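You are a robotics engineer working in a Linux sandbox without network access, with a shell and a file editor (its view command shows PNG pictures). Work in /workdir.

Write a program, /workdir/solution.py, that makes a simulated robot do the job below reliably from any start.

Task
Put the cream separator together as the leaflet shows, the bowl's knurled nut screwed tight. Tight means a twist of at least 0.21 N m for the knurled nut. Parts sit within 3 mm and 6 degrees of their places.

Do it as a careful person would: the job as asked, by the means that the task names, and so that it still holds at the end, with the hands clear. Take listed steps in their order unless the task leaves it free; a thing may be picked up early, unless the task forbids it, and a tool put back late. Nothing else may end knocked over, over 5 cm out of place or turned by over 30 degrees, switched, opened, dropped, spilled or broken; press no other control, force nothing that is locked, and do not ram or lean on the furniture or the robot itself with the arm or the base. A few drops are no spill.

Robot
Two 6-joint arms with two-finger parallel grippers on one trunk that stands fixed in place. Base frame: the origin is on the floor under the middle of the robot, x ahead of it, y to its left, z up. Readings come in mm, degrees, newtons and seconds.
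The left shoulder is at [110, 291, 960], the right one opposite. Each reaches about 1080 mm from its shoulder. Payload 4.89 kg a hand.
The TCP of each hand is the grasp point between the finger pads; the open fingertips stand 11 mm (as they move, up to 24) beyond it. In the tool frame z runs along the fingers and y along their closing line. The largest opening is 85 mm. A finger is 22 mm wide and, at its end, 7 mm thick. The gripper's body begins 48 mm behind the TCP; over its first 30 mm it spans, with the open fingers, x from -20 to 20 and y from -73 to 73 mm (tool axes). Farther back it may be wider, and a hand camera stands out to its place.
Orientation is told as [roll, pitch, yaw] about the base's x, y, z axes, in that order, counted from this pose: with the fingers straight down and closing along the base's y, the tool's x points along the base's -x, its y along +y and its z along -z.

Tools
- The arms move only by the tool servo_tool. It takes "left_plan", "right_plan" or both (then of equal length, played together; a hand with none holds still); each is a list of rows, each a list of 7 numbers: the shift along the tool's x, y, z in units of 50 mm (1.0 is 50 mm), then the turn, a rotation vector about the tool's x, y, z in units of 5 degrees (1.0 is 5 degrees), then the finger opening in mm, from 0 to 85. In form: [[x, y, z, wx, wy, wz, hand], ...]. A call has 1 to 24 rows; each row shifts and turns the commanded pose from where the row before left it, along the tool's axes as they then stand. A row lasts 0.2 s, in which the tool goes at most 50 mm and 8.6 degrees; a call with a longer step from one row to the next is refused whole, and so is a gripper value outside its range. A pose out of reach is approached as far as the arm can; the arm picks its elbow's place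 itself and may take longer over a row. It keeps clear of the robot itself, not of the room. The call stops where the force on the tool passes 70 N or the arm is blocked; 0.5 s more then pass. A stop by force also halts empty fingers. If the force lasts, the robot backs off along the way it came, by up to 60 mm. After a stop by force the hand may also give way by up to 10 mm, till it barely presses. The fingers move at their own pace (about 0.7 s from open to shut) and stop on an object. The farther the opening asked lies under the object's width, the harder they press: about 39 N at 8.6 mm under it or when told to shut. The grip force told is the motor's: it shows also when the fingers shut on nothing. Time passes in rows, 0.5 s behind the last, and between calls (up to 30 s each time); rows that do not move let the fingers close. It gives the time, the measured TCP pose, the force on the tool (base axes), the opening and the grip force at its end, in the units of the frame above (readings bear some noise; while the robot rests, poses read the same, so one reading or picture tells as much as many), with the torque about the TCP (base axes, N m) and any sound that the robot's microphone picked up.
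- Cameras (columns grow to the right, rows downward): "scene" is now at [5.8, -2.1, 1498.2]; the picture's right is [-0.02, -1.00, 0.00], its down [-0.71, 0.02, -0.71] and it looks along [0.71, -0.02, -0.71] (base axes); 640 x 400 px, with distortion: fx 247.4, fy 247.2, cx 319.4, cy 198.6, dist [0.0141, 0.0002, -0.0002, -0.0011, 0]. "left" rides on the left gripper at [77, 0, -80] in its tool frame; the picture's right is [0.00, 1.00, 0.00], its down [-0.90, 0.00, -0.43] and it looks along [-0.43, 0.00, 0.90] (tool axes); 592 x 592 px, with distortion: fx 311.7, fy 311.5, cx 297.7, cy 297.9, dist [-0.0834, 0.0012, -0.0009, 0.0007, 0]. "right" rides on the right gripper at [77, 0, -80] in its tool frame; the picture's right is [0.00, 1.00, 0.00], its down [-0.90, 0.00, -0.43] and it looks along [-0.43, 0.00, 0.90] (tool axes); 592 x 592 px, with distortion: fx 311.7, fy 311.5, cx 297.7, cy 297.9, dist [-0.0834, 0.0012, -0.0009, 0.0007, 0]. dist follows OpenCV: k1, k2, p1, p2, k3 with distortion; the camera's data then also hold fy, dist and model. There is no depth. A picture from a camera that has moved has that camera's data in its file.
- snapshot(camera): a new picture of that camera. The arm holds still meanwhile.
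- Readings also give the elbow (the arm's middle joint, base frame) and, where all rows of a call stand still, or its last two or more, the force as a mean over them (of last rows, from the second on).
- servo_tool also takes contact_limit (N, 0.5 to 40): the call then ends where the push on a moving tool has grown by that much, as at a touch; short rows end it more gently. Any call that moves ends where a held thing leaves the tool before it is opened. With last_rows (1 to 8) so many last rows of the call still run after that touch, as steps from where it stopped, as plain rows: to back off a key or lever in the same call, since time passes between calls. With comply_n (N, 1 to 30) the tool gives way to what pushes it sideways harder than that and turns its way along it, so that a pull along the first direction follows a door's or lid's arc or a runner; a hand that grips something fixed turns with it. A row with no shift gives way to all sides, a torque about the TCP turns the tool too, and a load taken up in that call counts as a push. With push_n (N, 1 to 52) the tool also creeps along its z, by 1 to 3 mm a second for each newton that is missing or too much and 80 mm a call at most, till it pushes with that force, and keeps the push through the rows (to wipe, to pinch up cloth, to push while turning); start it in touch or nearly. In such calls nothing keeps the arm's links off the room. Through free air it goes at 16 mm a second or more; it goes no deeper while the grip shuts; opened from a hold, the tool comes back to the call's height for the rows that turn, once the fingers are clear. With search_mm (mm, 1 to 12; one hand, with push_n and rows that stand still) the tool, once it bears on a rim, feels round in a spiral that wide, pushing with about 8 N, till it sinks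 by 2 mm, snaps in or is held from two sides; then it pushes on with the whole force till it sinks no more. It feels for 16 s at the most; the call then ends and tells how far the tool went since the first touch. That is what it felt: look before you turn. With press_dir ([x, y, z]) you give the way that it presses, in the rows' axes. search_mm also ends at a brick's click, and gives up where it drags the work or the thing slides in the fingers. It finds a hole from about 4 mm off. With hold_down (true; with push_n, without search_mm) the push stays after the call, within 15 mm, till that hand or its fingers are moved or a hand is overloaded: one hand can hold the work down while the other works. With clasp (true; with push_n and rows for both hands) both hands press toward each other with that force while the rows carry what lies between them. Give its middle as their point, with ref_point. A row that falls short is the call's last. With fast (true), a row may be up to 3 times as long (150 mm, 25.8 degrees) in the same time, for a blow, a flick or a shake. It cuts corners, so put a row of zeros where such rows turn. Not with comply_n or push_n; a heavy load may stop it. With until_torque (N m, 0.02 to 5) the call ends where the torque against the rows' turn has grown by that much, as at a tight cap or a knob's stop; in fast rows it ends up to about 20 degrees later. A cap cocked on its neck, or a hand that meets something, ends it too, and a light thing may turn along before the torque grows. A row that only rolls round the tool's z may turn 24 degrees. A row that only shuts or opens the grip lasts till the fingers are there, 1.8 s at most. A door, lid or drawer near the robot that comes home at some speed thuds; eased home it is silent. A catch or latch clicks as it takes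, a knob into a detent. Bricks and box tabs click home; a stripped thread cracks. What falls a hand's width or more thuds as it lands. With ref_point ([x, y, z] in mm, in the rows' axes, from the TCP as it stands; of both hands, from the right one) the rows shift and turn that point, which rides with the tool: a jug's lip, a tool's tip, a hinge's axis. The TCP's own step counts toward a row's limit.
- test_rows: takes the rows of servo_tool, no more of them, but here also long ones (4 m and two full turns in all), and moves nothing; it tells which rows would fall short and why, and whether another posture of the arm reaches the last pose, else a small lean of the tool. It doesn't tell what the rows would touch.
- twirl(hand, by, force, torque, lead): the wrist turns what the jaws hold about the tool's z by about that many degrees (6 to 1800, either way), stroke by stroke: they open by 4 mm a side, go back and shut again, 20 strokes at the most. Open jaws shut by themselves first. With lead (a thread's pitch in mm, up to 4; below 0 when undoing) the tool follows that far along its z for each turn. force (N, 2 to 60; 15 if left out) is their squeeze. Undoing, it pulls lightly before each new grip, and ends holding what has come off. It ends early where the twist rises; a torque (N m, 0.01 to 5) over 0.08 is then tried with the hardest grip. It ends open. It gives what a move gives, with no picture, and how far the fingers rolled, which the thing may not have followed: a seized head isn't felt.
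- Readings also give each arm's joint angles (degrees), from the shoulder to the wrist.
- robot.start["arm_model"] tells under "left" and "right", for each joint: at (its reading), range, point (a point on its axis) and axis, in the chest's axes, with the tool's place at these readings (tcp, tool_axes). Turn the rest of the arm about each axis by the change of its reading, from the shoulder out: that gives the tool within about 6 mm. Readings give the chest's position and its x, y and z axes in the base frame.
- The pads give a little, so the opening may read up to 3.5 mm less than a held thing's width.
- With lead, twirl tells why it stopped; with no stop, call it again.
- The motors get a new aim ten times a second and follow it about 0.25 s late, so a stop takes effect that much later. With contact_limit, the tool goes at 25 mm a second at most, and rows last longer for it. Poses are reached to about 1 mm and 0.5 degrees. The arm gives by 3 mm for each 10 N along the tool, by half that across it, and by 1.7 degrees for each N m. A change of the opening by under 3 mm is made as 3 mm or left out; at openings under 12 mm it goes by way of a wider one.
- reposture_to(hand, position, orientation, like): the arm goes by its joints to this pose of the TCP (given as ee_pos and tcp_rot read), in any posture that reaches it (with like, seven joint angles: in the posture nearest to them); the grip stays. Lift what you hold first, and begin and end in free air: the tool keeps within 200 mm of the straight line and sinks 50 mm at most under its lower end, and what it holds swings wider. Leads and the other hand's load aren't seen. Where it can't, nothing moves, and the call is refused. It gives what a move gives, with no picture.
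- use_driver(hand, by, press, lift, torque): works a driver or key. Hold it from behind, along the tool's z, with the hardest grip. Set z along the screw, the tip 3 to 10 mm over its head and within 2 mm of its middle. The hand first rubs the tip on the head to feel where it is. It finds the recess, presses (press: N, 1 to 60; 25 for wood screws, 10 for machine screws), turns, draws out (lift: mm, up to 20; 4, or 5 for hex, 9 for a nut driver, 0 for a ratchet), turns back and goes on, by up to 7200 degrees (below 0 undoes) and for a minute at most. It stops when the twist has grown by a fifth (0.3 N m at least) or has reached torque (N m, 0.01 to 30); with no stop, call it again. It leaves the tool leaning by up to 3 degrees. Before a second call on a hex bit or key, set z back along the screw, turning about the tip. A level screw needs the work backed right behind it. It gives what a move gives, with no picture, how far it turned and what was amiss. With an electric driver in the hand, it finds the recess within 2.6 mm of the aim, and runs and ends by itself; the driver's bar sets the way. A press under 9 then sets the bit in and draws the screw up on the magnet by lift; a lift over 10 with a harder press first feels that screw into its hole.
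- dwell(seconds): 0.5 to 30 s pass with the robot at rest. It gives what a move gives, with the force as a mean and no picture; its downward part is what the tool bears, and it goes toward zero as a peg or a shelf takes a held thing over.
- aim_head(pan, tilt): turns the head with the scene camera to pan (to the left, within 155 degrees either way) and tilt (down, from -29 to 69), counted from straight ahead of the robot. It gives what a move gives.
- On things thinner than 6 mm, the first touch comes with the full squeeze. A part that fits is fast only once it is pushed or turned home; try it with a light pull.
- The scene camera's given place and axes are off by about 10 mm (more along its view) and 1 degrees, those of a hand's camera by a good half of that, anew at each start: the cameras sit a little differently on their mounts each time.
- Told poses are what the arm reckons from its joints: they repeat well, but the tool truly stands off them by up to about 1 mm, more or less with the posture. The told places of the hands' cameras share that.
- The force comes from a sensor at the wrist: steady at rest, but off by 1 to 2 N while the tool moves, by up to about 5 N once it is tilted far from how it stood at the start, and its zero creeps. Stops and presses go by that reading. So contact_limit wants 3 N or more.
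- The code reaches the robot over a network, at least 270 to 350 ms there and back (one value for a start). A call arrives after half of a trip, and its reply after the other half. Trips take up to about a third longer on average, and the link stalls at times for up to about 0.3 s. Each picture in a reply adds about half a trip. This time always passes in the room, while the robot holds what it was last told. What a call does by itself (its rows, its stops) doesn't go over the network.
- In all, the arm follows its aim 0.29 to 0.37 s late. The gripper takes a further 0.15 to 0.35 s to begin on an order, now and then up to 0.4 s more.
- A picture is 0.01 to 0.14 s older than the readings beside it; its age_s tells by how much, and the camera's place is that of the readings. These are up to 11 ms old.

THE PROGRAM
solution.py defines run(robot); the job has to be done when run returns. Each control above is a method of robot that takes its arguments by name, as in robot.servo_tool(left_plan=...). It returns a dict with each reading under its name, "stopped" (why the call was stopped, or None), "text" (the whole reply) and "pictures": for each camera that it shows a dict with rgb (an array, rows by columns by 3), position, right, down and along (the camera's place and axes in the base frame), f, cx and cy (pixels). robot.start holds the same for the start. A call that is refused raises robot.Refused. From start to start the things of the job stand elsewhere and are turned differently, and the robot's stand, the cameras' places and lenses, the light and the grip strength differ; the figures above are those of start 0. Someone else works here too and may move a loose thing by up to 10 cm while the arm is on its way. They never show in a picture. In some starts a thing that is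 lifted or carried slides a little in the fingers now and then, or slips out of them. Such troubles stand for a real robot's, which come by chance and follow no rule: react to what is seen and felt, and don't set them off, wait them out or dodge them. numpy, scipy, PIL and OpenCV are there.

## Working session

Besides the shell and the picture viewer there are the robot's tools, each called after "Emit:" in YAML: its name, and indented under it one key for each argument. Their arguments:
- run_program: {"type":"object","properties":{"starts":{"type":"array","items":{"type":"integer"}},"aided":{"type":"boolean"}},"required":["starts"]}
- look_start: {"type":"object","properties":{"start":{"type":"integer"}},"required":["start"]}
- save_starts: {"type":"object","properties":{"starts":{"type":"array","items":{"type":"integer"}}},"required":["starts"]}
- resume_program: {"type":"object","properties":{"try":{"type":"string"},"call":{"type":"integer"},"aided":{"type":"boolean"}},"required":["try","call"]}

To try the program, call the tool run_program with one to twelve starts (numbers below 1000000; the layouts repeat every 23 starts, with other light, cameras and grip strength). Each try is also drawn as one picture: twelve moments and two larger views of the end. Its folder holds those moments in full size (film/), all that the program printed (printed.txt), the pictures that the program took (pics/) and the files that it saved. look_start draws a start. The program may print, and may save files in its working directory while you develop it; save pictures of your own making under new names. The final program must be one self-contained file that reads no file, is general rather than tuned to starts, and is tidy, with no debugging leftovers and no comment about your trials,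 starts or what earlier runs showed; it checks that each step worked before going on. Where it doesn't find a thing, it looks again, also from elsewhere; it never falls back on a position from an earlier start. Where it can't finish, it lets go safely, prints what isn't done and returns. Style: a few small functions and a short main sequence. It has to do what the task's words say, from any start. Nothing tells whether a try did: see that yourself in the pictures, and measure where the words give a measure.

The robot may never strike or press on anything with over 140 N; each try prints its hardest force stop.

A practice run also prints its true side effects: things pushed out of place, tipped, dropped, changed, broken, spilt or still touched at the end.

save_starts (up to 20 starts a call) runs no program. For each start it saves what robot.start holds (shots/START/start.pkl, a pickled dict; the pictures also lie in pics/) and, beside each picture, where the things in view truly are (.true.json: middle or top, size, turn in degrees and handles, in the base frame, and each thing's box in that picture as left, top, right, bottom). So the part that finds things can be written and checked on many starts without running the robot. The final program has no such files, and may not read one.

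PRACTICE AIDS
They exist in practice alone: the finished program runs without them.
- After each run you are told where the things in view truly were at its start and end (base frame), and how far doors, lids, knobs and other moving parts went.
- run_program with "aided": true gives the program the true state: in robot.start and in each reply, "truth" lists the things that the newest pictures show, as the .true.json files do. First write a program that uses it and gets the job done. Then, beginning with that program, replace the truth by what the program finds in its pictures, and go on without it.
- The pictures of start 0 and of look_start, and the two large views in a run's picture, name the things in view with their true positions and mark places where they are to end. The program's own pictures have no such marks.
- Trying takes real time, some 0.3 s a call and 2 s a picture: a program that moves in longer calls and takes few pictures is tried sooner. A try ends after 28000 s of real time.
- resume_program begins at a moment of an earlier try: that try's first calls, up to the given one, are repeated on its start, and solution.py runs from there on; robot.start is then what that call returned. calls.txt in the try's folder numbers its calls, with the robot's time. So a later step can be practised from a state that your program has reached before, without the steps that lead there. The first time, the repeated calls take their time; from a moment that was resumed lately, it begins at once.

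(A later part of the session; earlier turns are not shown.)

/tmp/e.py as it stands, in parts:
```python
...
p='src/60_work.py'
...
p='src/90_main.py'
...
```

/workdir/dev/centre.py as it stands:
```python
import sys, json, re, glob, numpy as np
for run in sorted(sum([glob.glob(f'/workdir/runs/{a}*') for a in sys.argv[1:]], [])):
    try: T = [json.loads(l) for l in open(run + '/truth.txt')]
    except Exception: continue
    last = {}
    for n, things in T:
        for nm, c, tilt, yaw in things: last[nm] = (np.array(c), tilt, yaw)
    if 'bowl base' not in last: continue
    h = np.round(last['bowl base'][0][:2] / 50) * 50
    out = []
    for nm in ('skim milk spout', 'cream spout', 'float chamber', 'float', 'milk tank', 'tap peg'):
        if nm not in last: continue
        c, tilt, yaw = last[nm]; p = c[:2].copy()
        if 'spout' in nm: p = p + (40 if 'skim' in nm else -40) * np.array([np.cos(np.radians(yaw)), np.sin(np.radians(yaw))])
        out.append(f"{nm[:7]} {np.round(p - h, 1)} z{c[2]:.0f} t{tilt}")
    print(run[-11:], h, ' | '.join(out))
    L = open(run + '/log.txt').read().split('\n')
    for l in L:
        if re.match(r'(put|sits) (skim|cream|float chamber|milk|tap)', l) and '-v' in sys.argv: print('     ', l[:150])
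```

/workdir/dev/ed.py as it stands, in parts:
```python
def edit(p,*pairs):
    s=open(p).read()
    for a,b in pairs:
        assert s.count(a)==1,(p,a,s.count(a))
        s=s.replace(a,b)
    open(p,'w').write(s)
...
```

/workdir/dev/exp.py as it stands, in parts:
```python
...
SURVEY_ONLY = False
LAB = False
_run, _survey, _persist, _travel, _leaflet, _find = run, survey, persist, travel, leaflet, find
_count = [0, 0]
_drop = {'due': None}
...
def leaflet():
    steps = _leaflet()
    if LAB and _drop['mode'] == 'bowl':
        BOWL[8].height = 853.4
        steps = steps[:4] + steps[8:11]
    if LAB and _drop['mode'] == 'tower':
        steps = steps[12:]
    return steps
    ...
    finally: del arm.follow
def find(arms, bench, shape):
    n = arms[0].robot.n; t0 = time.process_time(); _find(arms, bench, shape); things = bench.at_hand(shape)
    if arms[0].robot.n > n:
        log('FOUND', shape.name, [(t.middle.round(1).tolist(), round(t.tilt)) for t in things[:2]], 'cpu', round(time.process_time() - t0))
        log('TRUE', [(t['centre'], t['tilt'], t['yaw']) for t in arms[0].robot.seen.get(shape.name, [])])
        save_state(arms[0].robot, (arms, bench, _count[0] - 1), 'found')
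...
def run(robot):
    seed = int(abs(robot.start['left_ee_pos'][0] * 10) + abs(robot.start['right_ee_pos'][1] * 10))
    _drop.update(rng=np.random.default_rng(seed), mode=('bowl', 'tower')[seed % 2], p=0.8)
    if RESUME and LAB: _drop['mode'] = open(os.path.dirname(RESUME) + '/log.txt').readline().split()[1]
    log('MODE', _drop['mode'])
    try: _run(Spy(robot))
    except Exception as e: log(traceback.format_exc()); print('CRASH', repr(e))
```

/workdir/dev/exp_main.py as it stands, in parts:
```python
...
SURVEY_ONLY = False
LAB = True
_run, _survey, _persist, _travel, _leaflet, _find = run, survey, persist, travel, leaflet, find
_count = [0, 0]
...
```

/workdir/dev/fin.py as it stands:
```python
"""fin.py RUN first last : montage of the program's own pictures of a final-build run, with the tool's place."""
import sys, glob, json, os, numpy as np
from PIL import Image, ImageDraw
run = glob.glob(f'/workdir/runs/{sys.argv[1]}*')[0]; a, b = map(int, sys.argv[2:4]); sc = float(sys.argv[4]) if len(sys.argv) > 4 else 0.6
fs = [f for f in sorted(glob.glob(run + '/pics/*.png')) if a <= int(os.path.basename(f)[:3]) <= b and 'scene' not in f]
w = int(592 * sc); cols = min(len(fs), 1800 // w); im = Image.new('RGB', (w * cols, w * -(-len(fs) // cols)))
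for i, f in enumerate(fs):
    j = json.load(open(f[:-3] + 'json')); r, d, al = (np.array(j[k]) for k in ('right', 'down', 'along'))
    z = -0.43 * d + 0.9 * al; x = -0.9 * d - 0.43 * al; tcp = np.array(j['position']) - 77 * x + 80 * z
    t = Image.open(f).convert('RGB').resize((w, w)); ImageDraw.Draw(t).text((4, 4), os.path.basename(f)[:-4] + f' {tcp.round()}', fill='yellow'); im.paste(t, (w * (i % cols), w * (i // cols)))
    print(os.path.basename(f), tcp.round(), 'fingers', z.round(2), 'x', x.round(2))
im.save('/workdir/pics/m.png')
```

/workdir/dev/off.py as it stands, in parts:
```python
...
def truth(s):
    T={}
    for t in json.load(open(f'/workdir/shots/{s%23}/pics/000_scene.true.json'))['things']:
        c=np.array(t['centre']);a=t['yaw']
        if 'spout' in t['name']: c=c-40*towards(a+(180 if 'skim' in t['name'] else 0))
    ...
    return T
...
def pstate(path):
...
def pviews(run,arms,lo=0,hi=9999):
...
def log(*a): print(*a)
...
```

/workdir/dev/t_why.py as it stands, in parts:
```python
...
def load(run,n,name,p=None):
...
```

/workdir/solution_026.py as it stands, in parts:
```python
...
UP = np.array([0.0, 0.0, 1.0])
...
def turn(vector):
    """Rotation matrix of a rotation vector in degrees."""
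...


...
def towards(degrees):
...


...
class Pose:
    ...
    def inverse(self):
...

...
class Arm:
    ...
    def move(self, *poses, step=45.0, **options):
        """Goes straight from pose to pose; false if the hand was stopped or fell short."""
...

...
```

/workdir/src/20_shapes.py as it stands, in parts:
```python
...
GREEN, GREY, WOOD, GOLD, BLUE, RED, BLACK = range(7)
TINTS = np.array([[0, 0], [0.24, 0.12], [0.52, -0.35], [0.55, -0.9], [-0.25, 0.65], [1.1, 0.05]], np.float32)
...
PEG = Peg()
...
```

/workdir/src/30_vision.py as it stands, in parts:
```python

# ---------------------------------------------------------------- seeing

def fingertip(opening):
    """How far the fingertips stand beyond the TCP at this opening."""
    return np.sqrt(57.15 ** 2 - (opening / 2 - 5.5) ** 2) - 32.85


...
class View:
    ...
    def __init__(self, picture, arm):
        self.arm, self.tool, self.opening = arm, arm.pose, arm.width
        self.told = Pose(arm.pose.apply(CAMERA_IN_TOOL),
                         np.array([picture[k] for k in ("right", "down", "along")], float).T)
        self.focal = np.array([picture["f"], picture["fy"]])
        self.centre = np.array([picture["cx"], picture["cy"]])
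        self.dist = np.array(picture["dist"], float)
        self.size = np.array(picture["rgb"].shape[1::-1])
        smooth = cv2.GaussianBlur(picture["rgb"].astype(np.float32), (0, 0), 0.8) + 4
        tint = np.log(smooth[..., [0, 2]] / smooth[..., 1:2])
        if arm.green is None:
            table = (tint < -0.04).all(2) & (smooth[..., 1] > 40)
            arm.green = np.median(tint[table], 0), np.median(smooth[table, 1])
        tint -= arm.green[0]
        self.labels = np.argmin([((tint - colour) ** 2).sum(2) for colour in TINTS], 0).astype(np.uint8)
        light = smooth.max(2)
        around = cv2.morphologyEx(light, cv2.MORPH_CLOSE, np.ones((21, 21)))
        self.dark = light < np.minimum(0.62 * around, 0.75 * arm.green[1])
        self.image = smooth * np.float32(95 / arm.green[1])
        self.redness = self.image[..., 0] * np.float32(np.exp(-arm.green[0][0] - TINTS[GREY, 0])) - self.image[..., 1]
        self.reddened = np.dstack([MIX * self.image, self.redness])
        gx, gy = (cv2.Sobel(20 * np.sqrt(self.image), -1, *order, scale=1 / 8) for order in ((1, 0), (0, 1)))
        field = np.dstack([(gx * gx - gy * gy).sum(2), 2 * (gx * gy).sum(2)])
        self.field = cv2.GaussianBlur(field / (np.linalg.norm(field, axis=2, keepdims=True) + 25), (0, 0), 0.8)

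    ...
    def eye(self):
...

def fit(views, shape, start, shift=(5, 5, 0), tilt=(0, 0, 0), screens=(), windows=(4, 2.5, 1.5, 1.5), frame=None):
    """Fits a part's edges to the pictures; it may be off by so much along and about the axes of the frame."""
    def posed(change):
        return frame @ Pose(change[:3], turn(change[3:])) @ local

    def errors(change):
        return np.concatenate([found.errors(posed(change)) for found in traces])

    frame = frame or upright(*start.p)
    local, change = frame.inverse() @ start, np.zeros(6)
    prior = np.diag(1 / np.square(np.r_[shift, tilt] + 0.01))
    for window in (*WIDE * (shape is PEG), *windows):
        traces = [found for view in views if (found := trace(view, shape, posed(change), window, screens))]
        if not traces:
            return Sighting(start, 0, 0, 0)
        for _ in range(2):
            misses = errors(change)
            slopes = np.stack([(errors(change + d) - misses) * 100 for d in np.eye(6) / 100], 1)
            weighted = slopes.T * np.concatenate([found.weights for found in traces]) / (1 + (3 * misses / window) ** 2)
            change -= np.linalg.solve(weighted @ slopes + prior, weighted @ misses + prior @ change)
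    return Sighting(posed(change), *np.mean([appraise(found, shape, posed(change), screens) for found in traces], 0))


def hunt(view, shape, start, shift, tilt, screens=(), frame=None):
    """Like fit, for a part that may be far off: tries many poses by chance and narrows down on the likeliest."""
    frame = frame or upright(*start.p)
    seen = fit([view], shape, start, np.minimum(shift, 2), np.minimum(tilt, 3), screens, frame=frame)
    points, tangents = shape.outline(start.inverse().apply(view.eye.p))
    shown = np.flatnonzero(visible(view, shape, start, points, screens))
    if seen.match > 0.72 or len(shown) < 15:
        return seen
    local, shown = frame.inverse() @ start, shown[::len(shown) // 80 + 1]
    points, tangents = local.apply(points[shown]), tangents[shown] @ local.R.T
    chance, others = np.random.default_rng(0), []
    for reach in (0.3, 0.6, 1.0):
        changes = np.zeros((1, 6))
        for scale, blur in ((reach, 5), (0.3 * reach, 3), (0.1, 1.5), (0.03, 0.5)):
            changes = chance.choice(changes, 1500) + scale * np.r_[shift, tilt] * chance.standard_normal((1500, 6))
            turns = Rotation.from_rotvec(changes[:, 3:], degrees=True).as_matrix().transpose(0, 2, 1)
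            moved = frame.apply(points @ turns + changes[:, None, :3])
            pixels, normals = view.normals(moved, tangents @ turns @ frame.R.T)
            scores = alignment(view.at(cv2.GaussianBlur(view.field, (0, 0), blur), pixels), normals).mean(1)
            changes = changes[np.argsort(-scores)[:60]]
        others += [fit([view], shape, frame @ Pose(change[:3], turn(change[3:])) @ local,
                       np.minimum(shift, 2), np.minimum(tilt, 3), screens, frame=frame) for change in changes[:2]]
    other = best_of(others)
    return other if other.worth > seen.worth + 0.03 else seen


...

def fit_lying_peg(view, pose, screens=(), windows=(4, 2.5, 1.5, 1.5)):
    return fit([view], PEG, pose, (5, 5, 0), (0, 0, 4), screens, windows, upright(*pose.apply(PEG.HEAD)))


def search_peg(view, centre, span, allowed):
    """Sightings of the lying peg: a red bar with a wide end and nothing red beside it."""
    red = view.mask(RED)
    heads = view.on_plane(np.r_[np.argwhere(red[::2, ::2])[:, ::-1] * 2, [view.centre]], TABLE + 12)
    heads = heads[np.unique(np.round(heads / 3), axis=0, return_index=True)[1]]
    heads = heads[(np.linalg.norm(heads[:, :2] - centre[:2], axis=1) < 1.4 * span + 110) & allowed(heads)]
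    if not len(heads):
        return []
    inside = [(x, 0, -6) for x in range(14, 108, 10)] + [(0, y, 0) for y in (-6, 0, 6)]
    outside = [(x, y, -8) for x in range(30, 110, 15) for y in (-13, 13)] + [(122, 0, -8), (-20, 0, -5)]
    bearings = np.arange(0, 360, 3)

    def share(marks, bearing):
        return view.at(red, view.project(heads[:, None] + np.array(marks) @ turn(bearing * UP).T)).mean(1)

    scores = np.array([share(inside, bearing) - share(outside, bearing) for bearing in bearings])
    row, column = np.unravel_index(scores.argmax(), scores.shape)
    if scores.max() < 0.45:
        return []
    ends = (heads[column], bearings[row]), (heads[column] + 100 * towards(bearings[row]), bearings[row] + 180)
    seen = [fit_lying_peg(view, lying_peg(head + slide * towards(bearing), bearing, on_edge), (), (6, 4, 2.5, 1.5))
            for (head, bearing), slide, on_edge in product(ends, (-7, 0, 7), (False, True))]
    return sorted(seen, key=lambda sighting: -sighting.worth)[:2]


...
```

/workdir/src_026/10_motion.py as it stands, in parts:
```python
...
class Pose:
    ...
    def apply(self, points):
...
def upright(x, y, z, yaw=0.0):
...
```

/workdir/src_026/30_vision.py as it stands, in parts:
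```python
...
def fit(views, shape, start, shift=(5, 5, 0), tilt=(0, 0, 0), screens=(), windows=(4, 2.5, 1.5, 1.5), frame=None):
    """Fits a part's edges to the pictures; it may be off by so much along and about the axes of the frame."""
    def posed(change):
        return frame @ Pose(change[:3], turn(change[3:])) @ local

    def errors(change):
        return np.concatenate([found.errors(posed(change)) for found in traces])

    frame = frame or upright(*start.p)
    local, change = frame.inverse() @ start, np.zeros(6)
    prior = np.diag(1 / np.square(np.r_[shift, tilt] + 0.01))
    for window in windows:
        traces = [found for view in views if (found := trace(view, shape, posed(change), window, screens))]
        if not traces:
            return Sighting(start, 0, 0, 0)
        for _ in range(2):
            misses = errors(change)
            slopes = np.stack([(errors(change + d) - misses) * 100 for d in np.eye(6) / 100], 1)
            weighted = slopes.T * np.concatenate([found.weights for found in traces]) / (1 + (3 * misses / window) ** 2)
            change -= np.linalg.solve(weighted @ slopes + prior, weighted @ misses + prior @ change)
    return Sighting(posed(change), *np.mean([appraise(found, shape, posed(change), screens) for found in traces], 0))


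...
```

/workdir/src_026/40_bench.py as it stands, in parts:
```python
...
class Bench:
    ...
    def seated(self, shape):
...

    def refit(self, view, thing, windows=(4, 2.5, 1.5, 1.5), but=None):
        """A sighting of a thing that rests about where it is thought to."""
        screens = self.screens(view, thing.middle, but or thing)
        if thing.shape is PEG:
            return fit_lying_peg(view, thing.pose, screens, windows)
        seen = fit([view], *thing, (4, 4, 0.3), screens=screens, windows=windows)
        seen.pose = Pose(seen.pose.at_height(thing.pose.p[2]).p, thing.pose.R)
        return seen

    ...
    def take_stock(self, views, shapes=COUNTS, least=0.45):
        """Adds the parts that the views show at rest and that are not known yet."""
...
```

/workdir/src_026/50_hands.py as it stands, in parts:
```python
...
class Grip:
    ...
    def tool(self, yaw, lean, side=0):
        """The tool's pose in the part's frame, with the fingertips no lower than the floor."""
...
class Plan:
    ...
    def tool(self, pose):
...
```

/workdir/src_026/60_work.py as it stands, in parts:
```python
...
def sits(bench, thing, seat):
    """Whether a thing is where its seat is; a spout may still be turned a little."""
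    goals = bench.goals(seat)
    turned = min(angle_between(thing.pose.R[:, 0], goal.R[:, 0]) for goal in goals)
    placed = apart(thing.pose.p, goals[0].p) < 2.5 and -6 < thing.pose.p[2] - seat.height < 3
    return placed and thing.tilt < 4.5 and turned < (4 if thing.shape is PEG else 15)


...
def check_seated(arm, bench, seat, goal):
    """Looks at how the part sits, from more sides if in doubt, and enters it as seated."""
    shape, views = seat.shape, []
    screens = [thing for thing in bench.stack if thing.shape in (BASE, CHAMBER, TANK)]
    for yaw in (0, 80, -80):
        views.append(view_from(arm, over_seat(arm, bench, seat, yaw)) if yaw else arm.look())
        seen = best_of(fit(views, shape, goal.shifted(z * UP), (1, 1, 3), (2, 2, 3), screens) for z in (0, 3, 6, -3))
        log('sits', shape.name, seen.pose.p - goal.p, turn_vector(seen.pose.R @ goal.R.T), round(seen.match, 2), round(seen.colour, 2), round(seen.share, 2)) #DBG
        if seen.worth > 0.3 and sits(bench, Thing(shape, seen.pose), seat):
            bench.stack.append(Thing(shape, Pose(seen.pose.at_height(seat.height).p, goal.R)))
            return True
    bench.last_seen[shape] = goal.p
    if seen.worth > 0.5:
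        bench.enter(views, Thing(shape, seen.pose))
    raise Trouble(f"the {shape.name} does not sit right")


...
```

```bash
cd /workdir/dev && python3 - <<'EOF'
from ed import *
edit('../src/30_vision.py',
("""        self.redness = self.image[..., 0] * np.float32(np.exp(-arm.green[0][0] - TINTS[GREY, 0])) - self.image[..., 1]
        self.reddened = np.dstack([MIX * self.image, self.redness])
""","""        redness = self.image[..., 0] * np.float32(np.exp(-arm.green[0][0] - TINTS[GREY, 0])) - self.image[..., 1]
        self.reddened = np.dstack([self.image / 10, redness])
"""),
("""    for window in (*WIDE * (shape is PEG), *windows):
""","""    for window in windows:
"""),
("""def fit(views, shape, start, shift=(5, 5, 0), tilt=(0, 0, 0), screens=(), windows=(4, 2.5, 1.5, 1.5), frame=None):
""","""def fit(views, shape, start, shift=(5, 5, 0), tilt=(0, 0, 0), screens=(), windows=WINDOWS, frame=None):
"""),
("""    seen = fit([view], shape, start, np.minimum(shift, 2), np.minimum(tilt, 3), screens, frame=frame)
    points""","""    windows = (32, 16, 8, *WINDOWS) if shape is PEG else WINDOWS
    seen = fit([view], shape, start, np.minimum(shift, 2), np.minimum(tilt, 3), screens, windows, frame)
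    points"""),
("""def fit_lying_peg(view, pose, screens=(), windows=(4, 2.5, 1.5, 1.5)):
    return fit([view], PEG, pose, (5, 5, 0), (0, 0, 4), screens, windows, upright(*pose.apply(PEG.HEAD)))
""","""def fit_lying_peg(view, pose, screens=()):
    head = upright(*pose.apply(PEG.HEAD))
    window = 7 * view.focal[0] / np.linalg.norm(head.p - view.eye.p)
    return fit([view], PEG, pose, (5, 5, 0), (0, 0, 4), screens, np.geomspace(window, 1.5, 5), head)
"""),
("bearing, on_edge), (), (6, 4, 2.5, 1.5))","bearing, on_edge))"),
("""# ---------------------------------------------------------------- seeing

""","""# ---------------------------------------------------------------- seeing

WINDOWS = (4, 2.5, 1.5, 1.5)


"""),
)
edit('../src/40_bench.py',
("def refit(self, view, thing, windows=(4, 2.5, 1.5, 1.5), but=None):","def refit(self, view, thing, windows=WINDOWS, but=None):"),
("fit_lying_peg(view, thing.pose, screens, windows)","fit_lying_peg(view, thing.pose, screens)"))
edit('../src/60_work.py',
("""    return placed and thing.tilt < 4.5 and turned < (4 if thing.shape is PEG else 15)
""","""    most_tilt, most_turn = (2.2, 4) if thing.shape is PEG else (4.5, 15)
    return placed and thing.tilt < most_tilt and turned < most_turn
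"""),
("""        if seen.worth > 0.3 and sits(bench""","""        if (yaw or shape is not PEG) and seen.worth > 0.3 and sits(bench"""),
('''"""Looks at how the part sits, from more sides if in doubt, and enters it as seated."""''','''"""Looks at how the part sits, from more sides if in doubt or if it is the peg, and enters it as seated."""'''),
)
EOF
sed -n '/^def attitudes/,/^def calibrate/p' ../src/30_vision.py
cat > t_pegfar.py <<'EOF'
from off import *
import io,contextlib
for run in sys.argv[1:]:
    arms,bench=pstate(sorted(glob.glob(f'/workdir/runs/{run}/state_*'))[0])[:2];V=pviews(run,arms,0,int(sorted(glob.glob(f'/workdir/runs/{run}/state_*'))[0][-8:-4]))[1:]
    old=[t for t in bench.loose if t.shape is PEG];bench.loose=[t for t in bench.loose if t.shape is not PEG]
    wide=[v for v in V if v.tool.p[2]>1050];buf=io.StringIO()
    with contextlib.redirect_stdout(buf): bench.take_stock(wide,[PEG])
    T=[c for l in open(f'/workdir/runs/{run}/truth.txt').readlines()[:14] for nm,c,_,_ in json.loads(l)[1] if nm=='tap peg'][-1]
    new=[t for t in bench.loose if t.shape is PEG]
    print(run[-2:],T,[((t.middle-T).round(1),'E' if abs(t.pose.R[2,0])>.5 else 'F') for t in old+new],re.findall(r'([\d.]+)\n',buf.getvalue())[:4],flush=True)
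EOF
python3 t_pegfar.py 025_start{23,24,25,26,27,28,29,30,31,32,33,34}
```

```text
def attitudes(count):
    """Attitudes whose z axes are spread evenly all round, and whose x axes are level."""
    tilts = np.degrees(np.arccos(np.linspace(1, -1, count)))
    return [turn(137.5 * i * UP) @ turn([tilt, 0, 0]) for i, tilt in enumerate(tilts)]


def match_map(view, field, shape, pose, shifts):
    """How well the picture's edges run along the part's outline when that is shifted by so many pixels."""
    eye = pose.inverse().apply(view.eye.p)
    points, tangents = (marks[::2] for marks in shape.outline(eye))
    bare = ~shape.hides(points, eye)
    pixels, normals = view.normals(pose.apply(points[bare]), tangents[bare] @ pose.R.T)
    return alignment(view.at(field, pixels + shifts[:, None]), normals).sum(1) / (bare.sum() + 30)


def locate(views, shape, centre, screens):
    """The likeliest sighting of a part that lies in any attitude, with its middle near this place."""
    middles = centre + (20 + shape.radius / 3) * np.array(list(product(np.linspace(-1, 1, 25), repeat=3)))
    middle, fields, shifts = shape.height / 2 * UP, [], []
    for view in views:
        fields.append(cv2.GaussianBlur(view.field * ~view.covered(screens, -2)[..., None], (0, 0), 2))
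        pixels = 3 * np.round((view.project(middles) - view.project(centre)) / 3)
        shifts.append(np.unique(pixels, axis=0, return_inverse=True))
    guesses = []
    for axes in attitudes(400)[:200 if shape is SEAL else None]:
        scores = sum(match_map(view, field, shape, Pose(centre - axes @ middle, axes), distinct)[index.ravel()]
                     for view, field, (distinct, index) in zip(views, fields, shifts))
        guesses.append((scores.max(), Pose(middles[scores.argmax()] - axes @ middle, axes)))
    poses = []
    for _, pose in sorted(guesses, key=lambda guess: -guess[0]):
        if len(poses) < 25 and all(angle_between(pose.R[:, 2], other.R[:, 2]) > 12 for other in poses):
            poses.append(pose)
    seen = [fit(views, shape, pose, (5, 5, 5), (8, 8, 8), (), (6, 4, 3, 2, 1.5), upright(*pose.apply(middle)))
            for pose in poses]
    log('  locate', [(round(Thing(shape, s.pose).tilt), round(s.match, 2)) for s in sorted(seen, key=lambda s: -s.match)[:8]]) #DBG
    return max(seen, key=lambda sighting: sighting.match)


def calibrate(arm, sightings):
23 [748.0, 112.0, 747.0] [(array([-0.6, -0.2, -0.3]), 'F'), (array([-0.9, -0.8, -0.3]), 'F')] ['0.9', '0.5', '0.37', '0.36']
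24 [654.0, 518.0, 747.0] [(array([-0.8,  0.4, -0.3]), 'F')] ['0.85']
25 [622.0, 441.0, 747.0] [(array([-0.3, -0.1, -0.3]), 'F'), (array([-0.5, -0. , -0.3]), 'F')] ['0.92', '0.58']
26 [946.0, 277.0, 747.0] [(array([-0.8, -1.3, -0.3]), 'F'), (array([-1.1,  1.2, -0.3]), 'F')] ['0.87', '0.82']
27 [713.0, 466.0, 747.0] [(array([-0.4, -0.7, -0.3]), 'F'), (array([-0.4, -0.6, -0.3]), 'F')] ['0.93']
28 [888.0, 40.0, 747.0] [(array([-0.6, -1.4, -0.3]), 'F'), (array([-0.1, -1.1, -0.3]), 'F')] ['0.76', '0.75', '0.65']
29 [625.0, 336.0, 750.0] [(array([ 1. , -1.1, -3.3]), 'F'), (array([ 1.3, -3.2, -3.3]), 'F')] ['0.68', '0.67', '0.59']
30 [985.0, 227.0, 747.0] [(array([-0.3,  0.2, -0.3]), 'F'), (array([-1.4, -0.5, -0.3]), 'F')] ['0.84']
31 [908.0, 288.0, 747.0] [(array([-0.5,  0.3, -0.3]), 'F'), (array([-1.9,  0.1, -0.3]), 'F')] ['0.91']
32 [924.0, 332.0, 747.0] [(array([-0.1, -1.5, -0.3]), 'F'), (array([ 0.1, -1.4, -0.3]), 'F')] ['0.9']
33 [898.0, 524.0, 747.0] [(array([-0.1, -0.9, -0.3]), 'F'), (array([ 0. , -0.7, -0.3]), 'F')] ['0.82']
34 [792.0, 445.0, 747.0] [(array([ 0.1, -1.1, -0.3]), 'F'), (array([-0. , -1. , -0.3]), 'F')] ['0.95', '0.95']
```

```bash
cd /workdir/dev && python3 - <<'EOF'
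from ed import *
edit('exp.py',
("LAB = False\n","LAB = True\n"),
("steps = steps[:4] + steps[8:11]","steps = steps[:4] + steps[8:12]"),
("def find(arms, bench, shape):","""_release = release
def release(plan, top):
    if LAB and plan.thing.shape is PEG and plan.goal.p[2] > 900 and _drop.pop('tip', False):
        arm = plan.arm; tip = upright(*plan.goal.p); a = _drop['rng'].uniform(0, 360)
        arm.move(tip @ Pose(0 * UP, turn(3.2 * towards(a))) @ tip.inverse() @ arm.pose, step=2.0); log('TIPPED', round(a))
    _release(plan, top)
def find(arms, bench, shape):"""),
("""    _drop.update(rng=np.random.default_rng(seed), mode=('bowl', 'tower')[seed % 2], p=0.8)
""","""    lab = json.load(open('/workdir/dev/lab.json')); mode = lab['modes'][seed % len(lab['modes'])]
    _drop.update(rng=np.random.default_rng(seed), mode=mode, p=lab[mode], tip=(seed // 2) % 2 < lab['tip'])
"""),
)
EOF
echo '{"modes": ["bowl", "tower"], "bowl": 0.7, "tower": 0.5, "tip": 1}' > lab.json
cd .. && cat res.sh
./res.sh && python3 dev/lint.py | head -3; cd dev && python3 dry.py 025_start23 2>&1 | tail -8
```

```text
#!/bin/bash
# res.sh RUNPREFIX CALL : build dev to resume from that state ; res.sh : fresh
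cd /workdir
if [ -n "$1" ]; then p=$(ls -d /workdir/runs/$1*/state_$(printf %04d $2).pkl); sed -i "1s|.*|RESUME = '$p'|" dev/exp.py; else sed -i "1s|.*|RESUME = None|" dev/exp.py; fi
head -1 dev/exp.py; ./build.sh dev
RESUME = None
unused globals {'AllRound', 'run'}
unused methods set() unused attrs set()
long [] lines 1953
025_start23 17 SHIFT peg:r y-2 l0>-0 c27 to [ 800. -270.] t89 5s | cream:r y-9 l18>18 c23 | peg:r y-90 l-35>54 c20 | rows 1311 slow 29s top 1199 cpu 20
```

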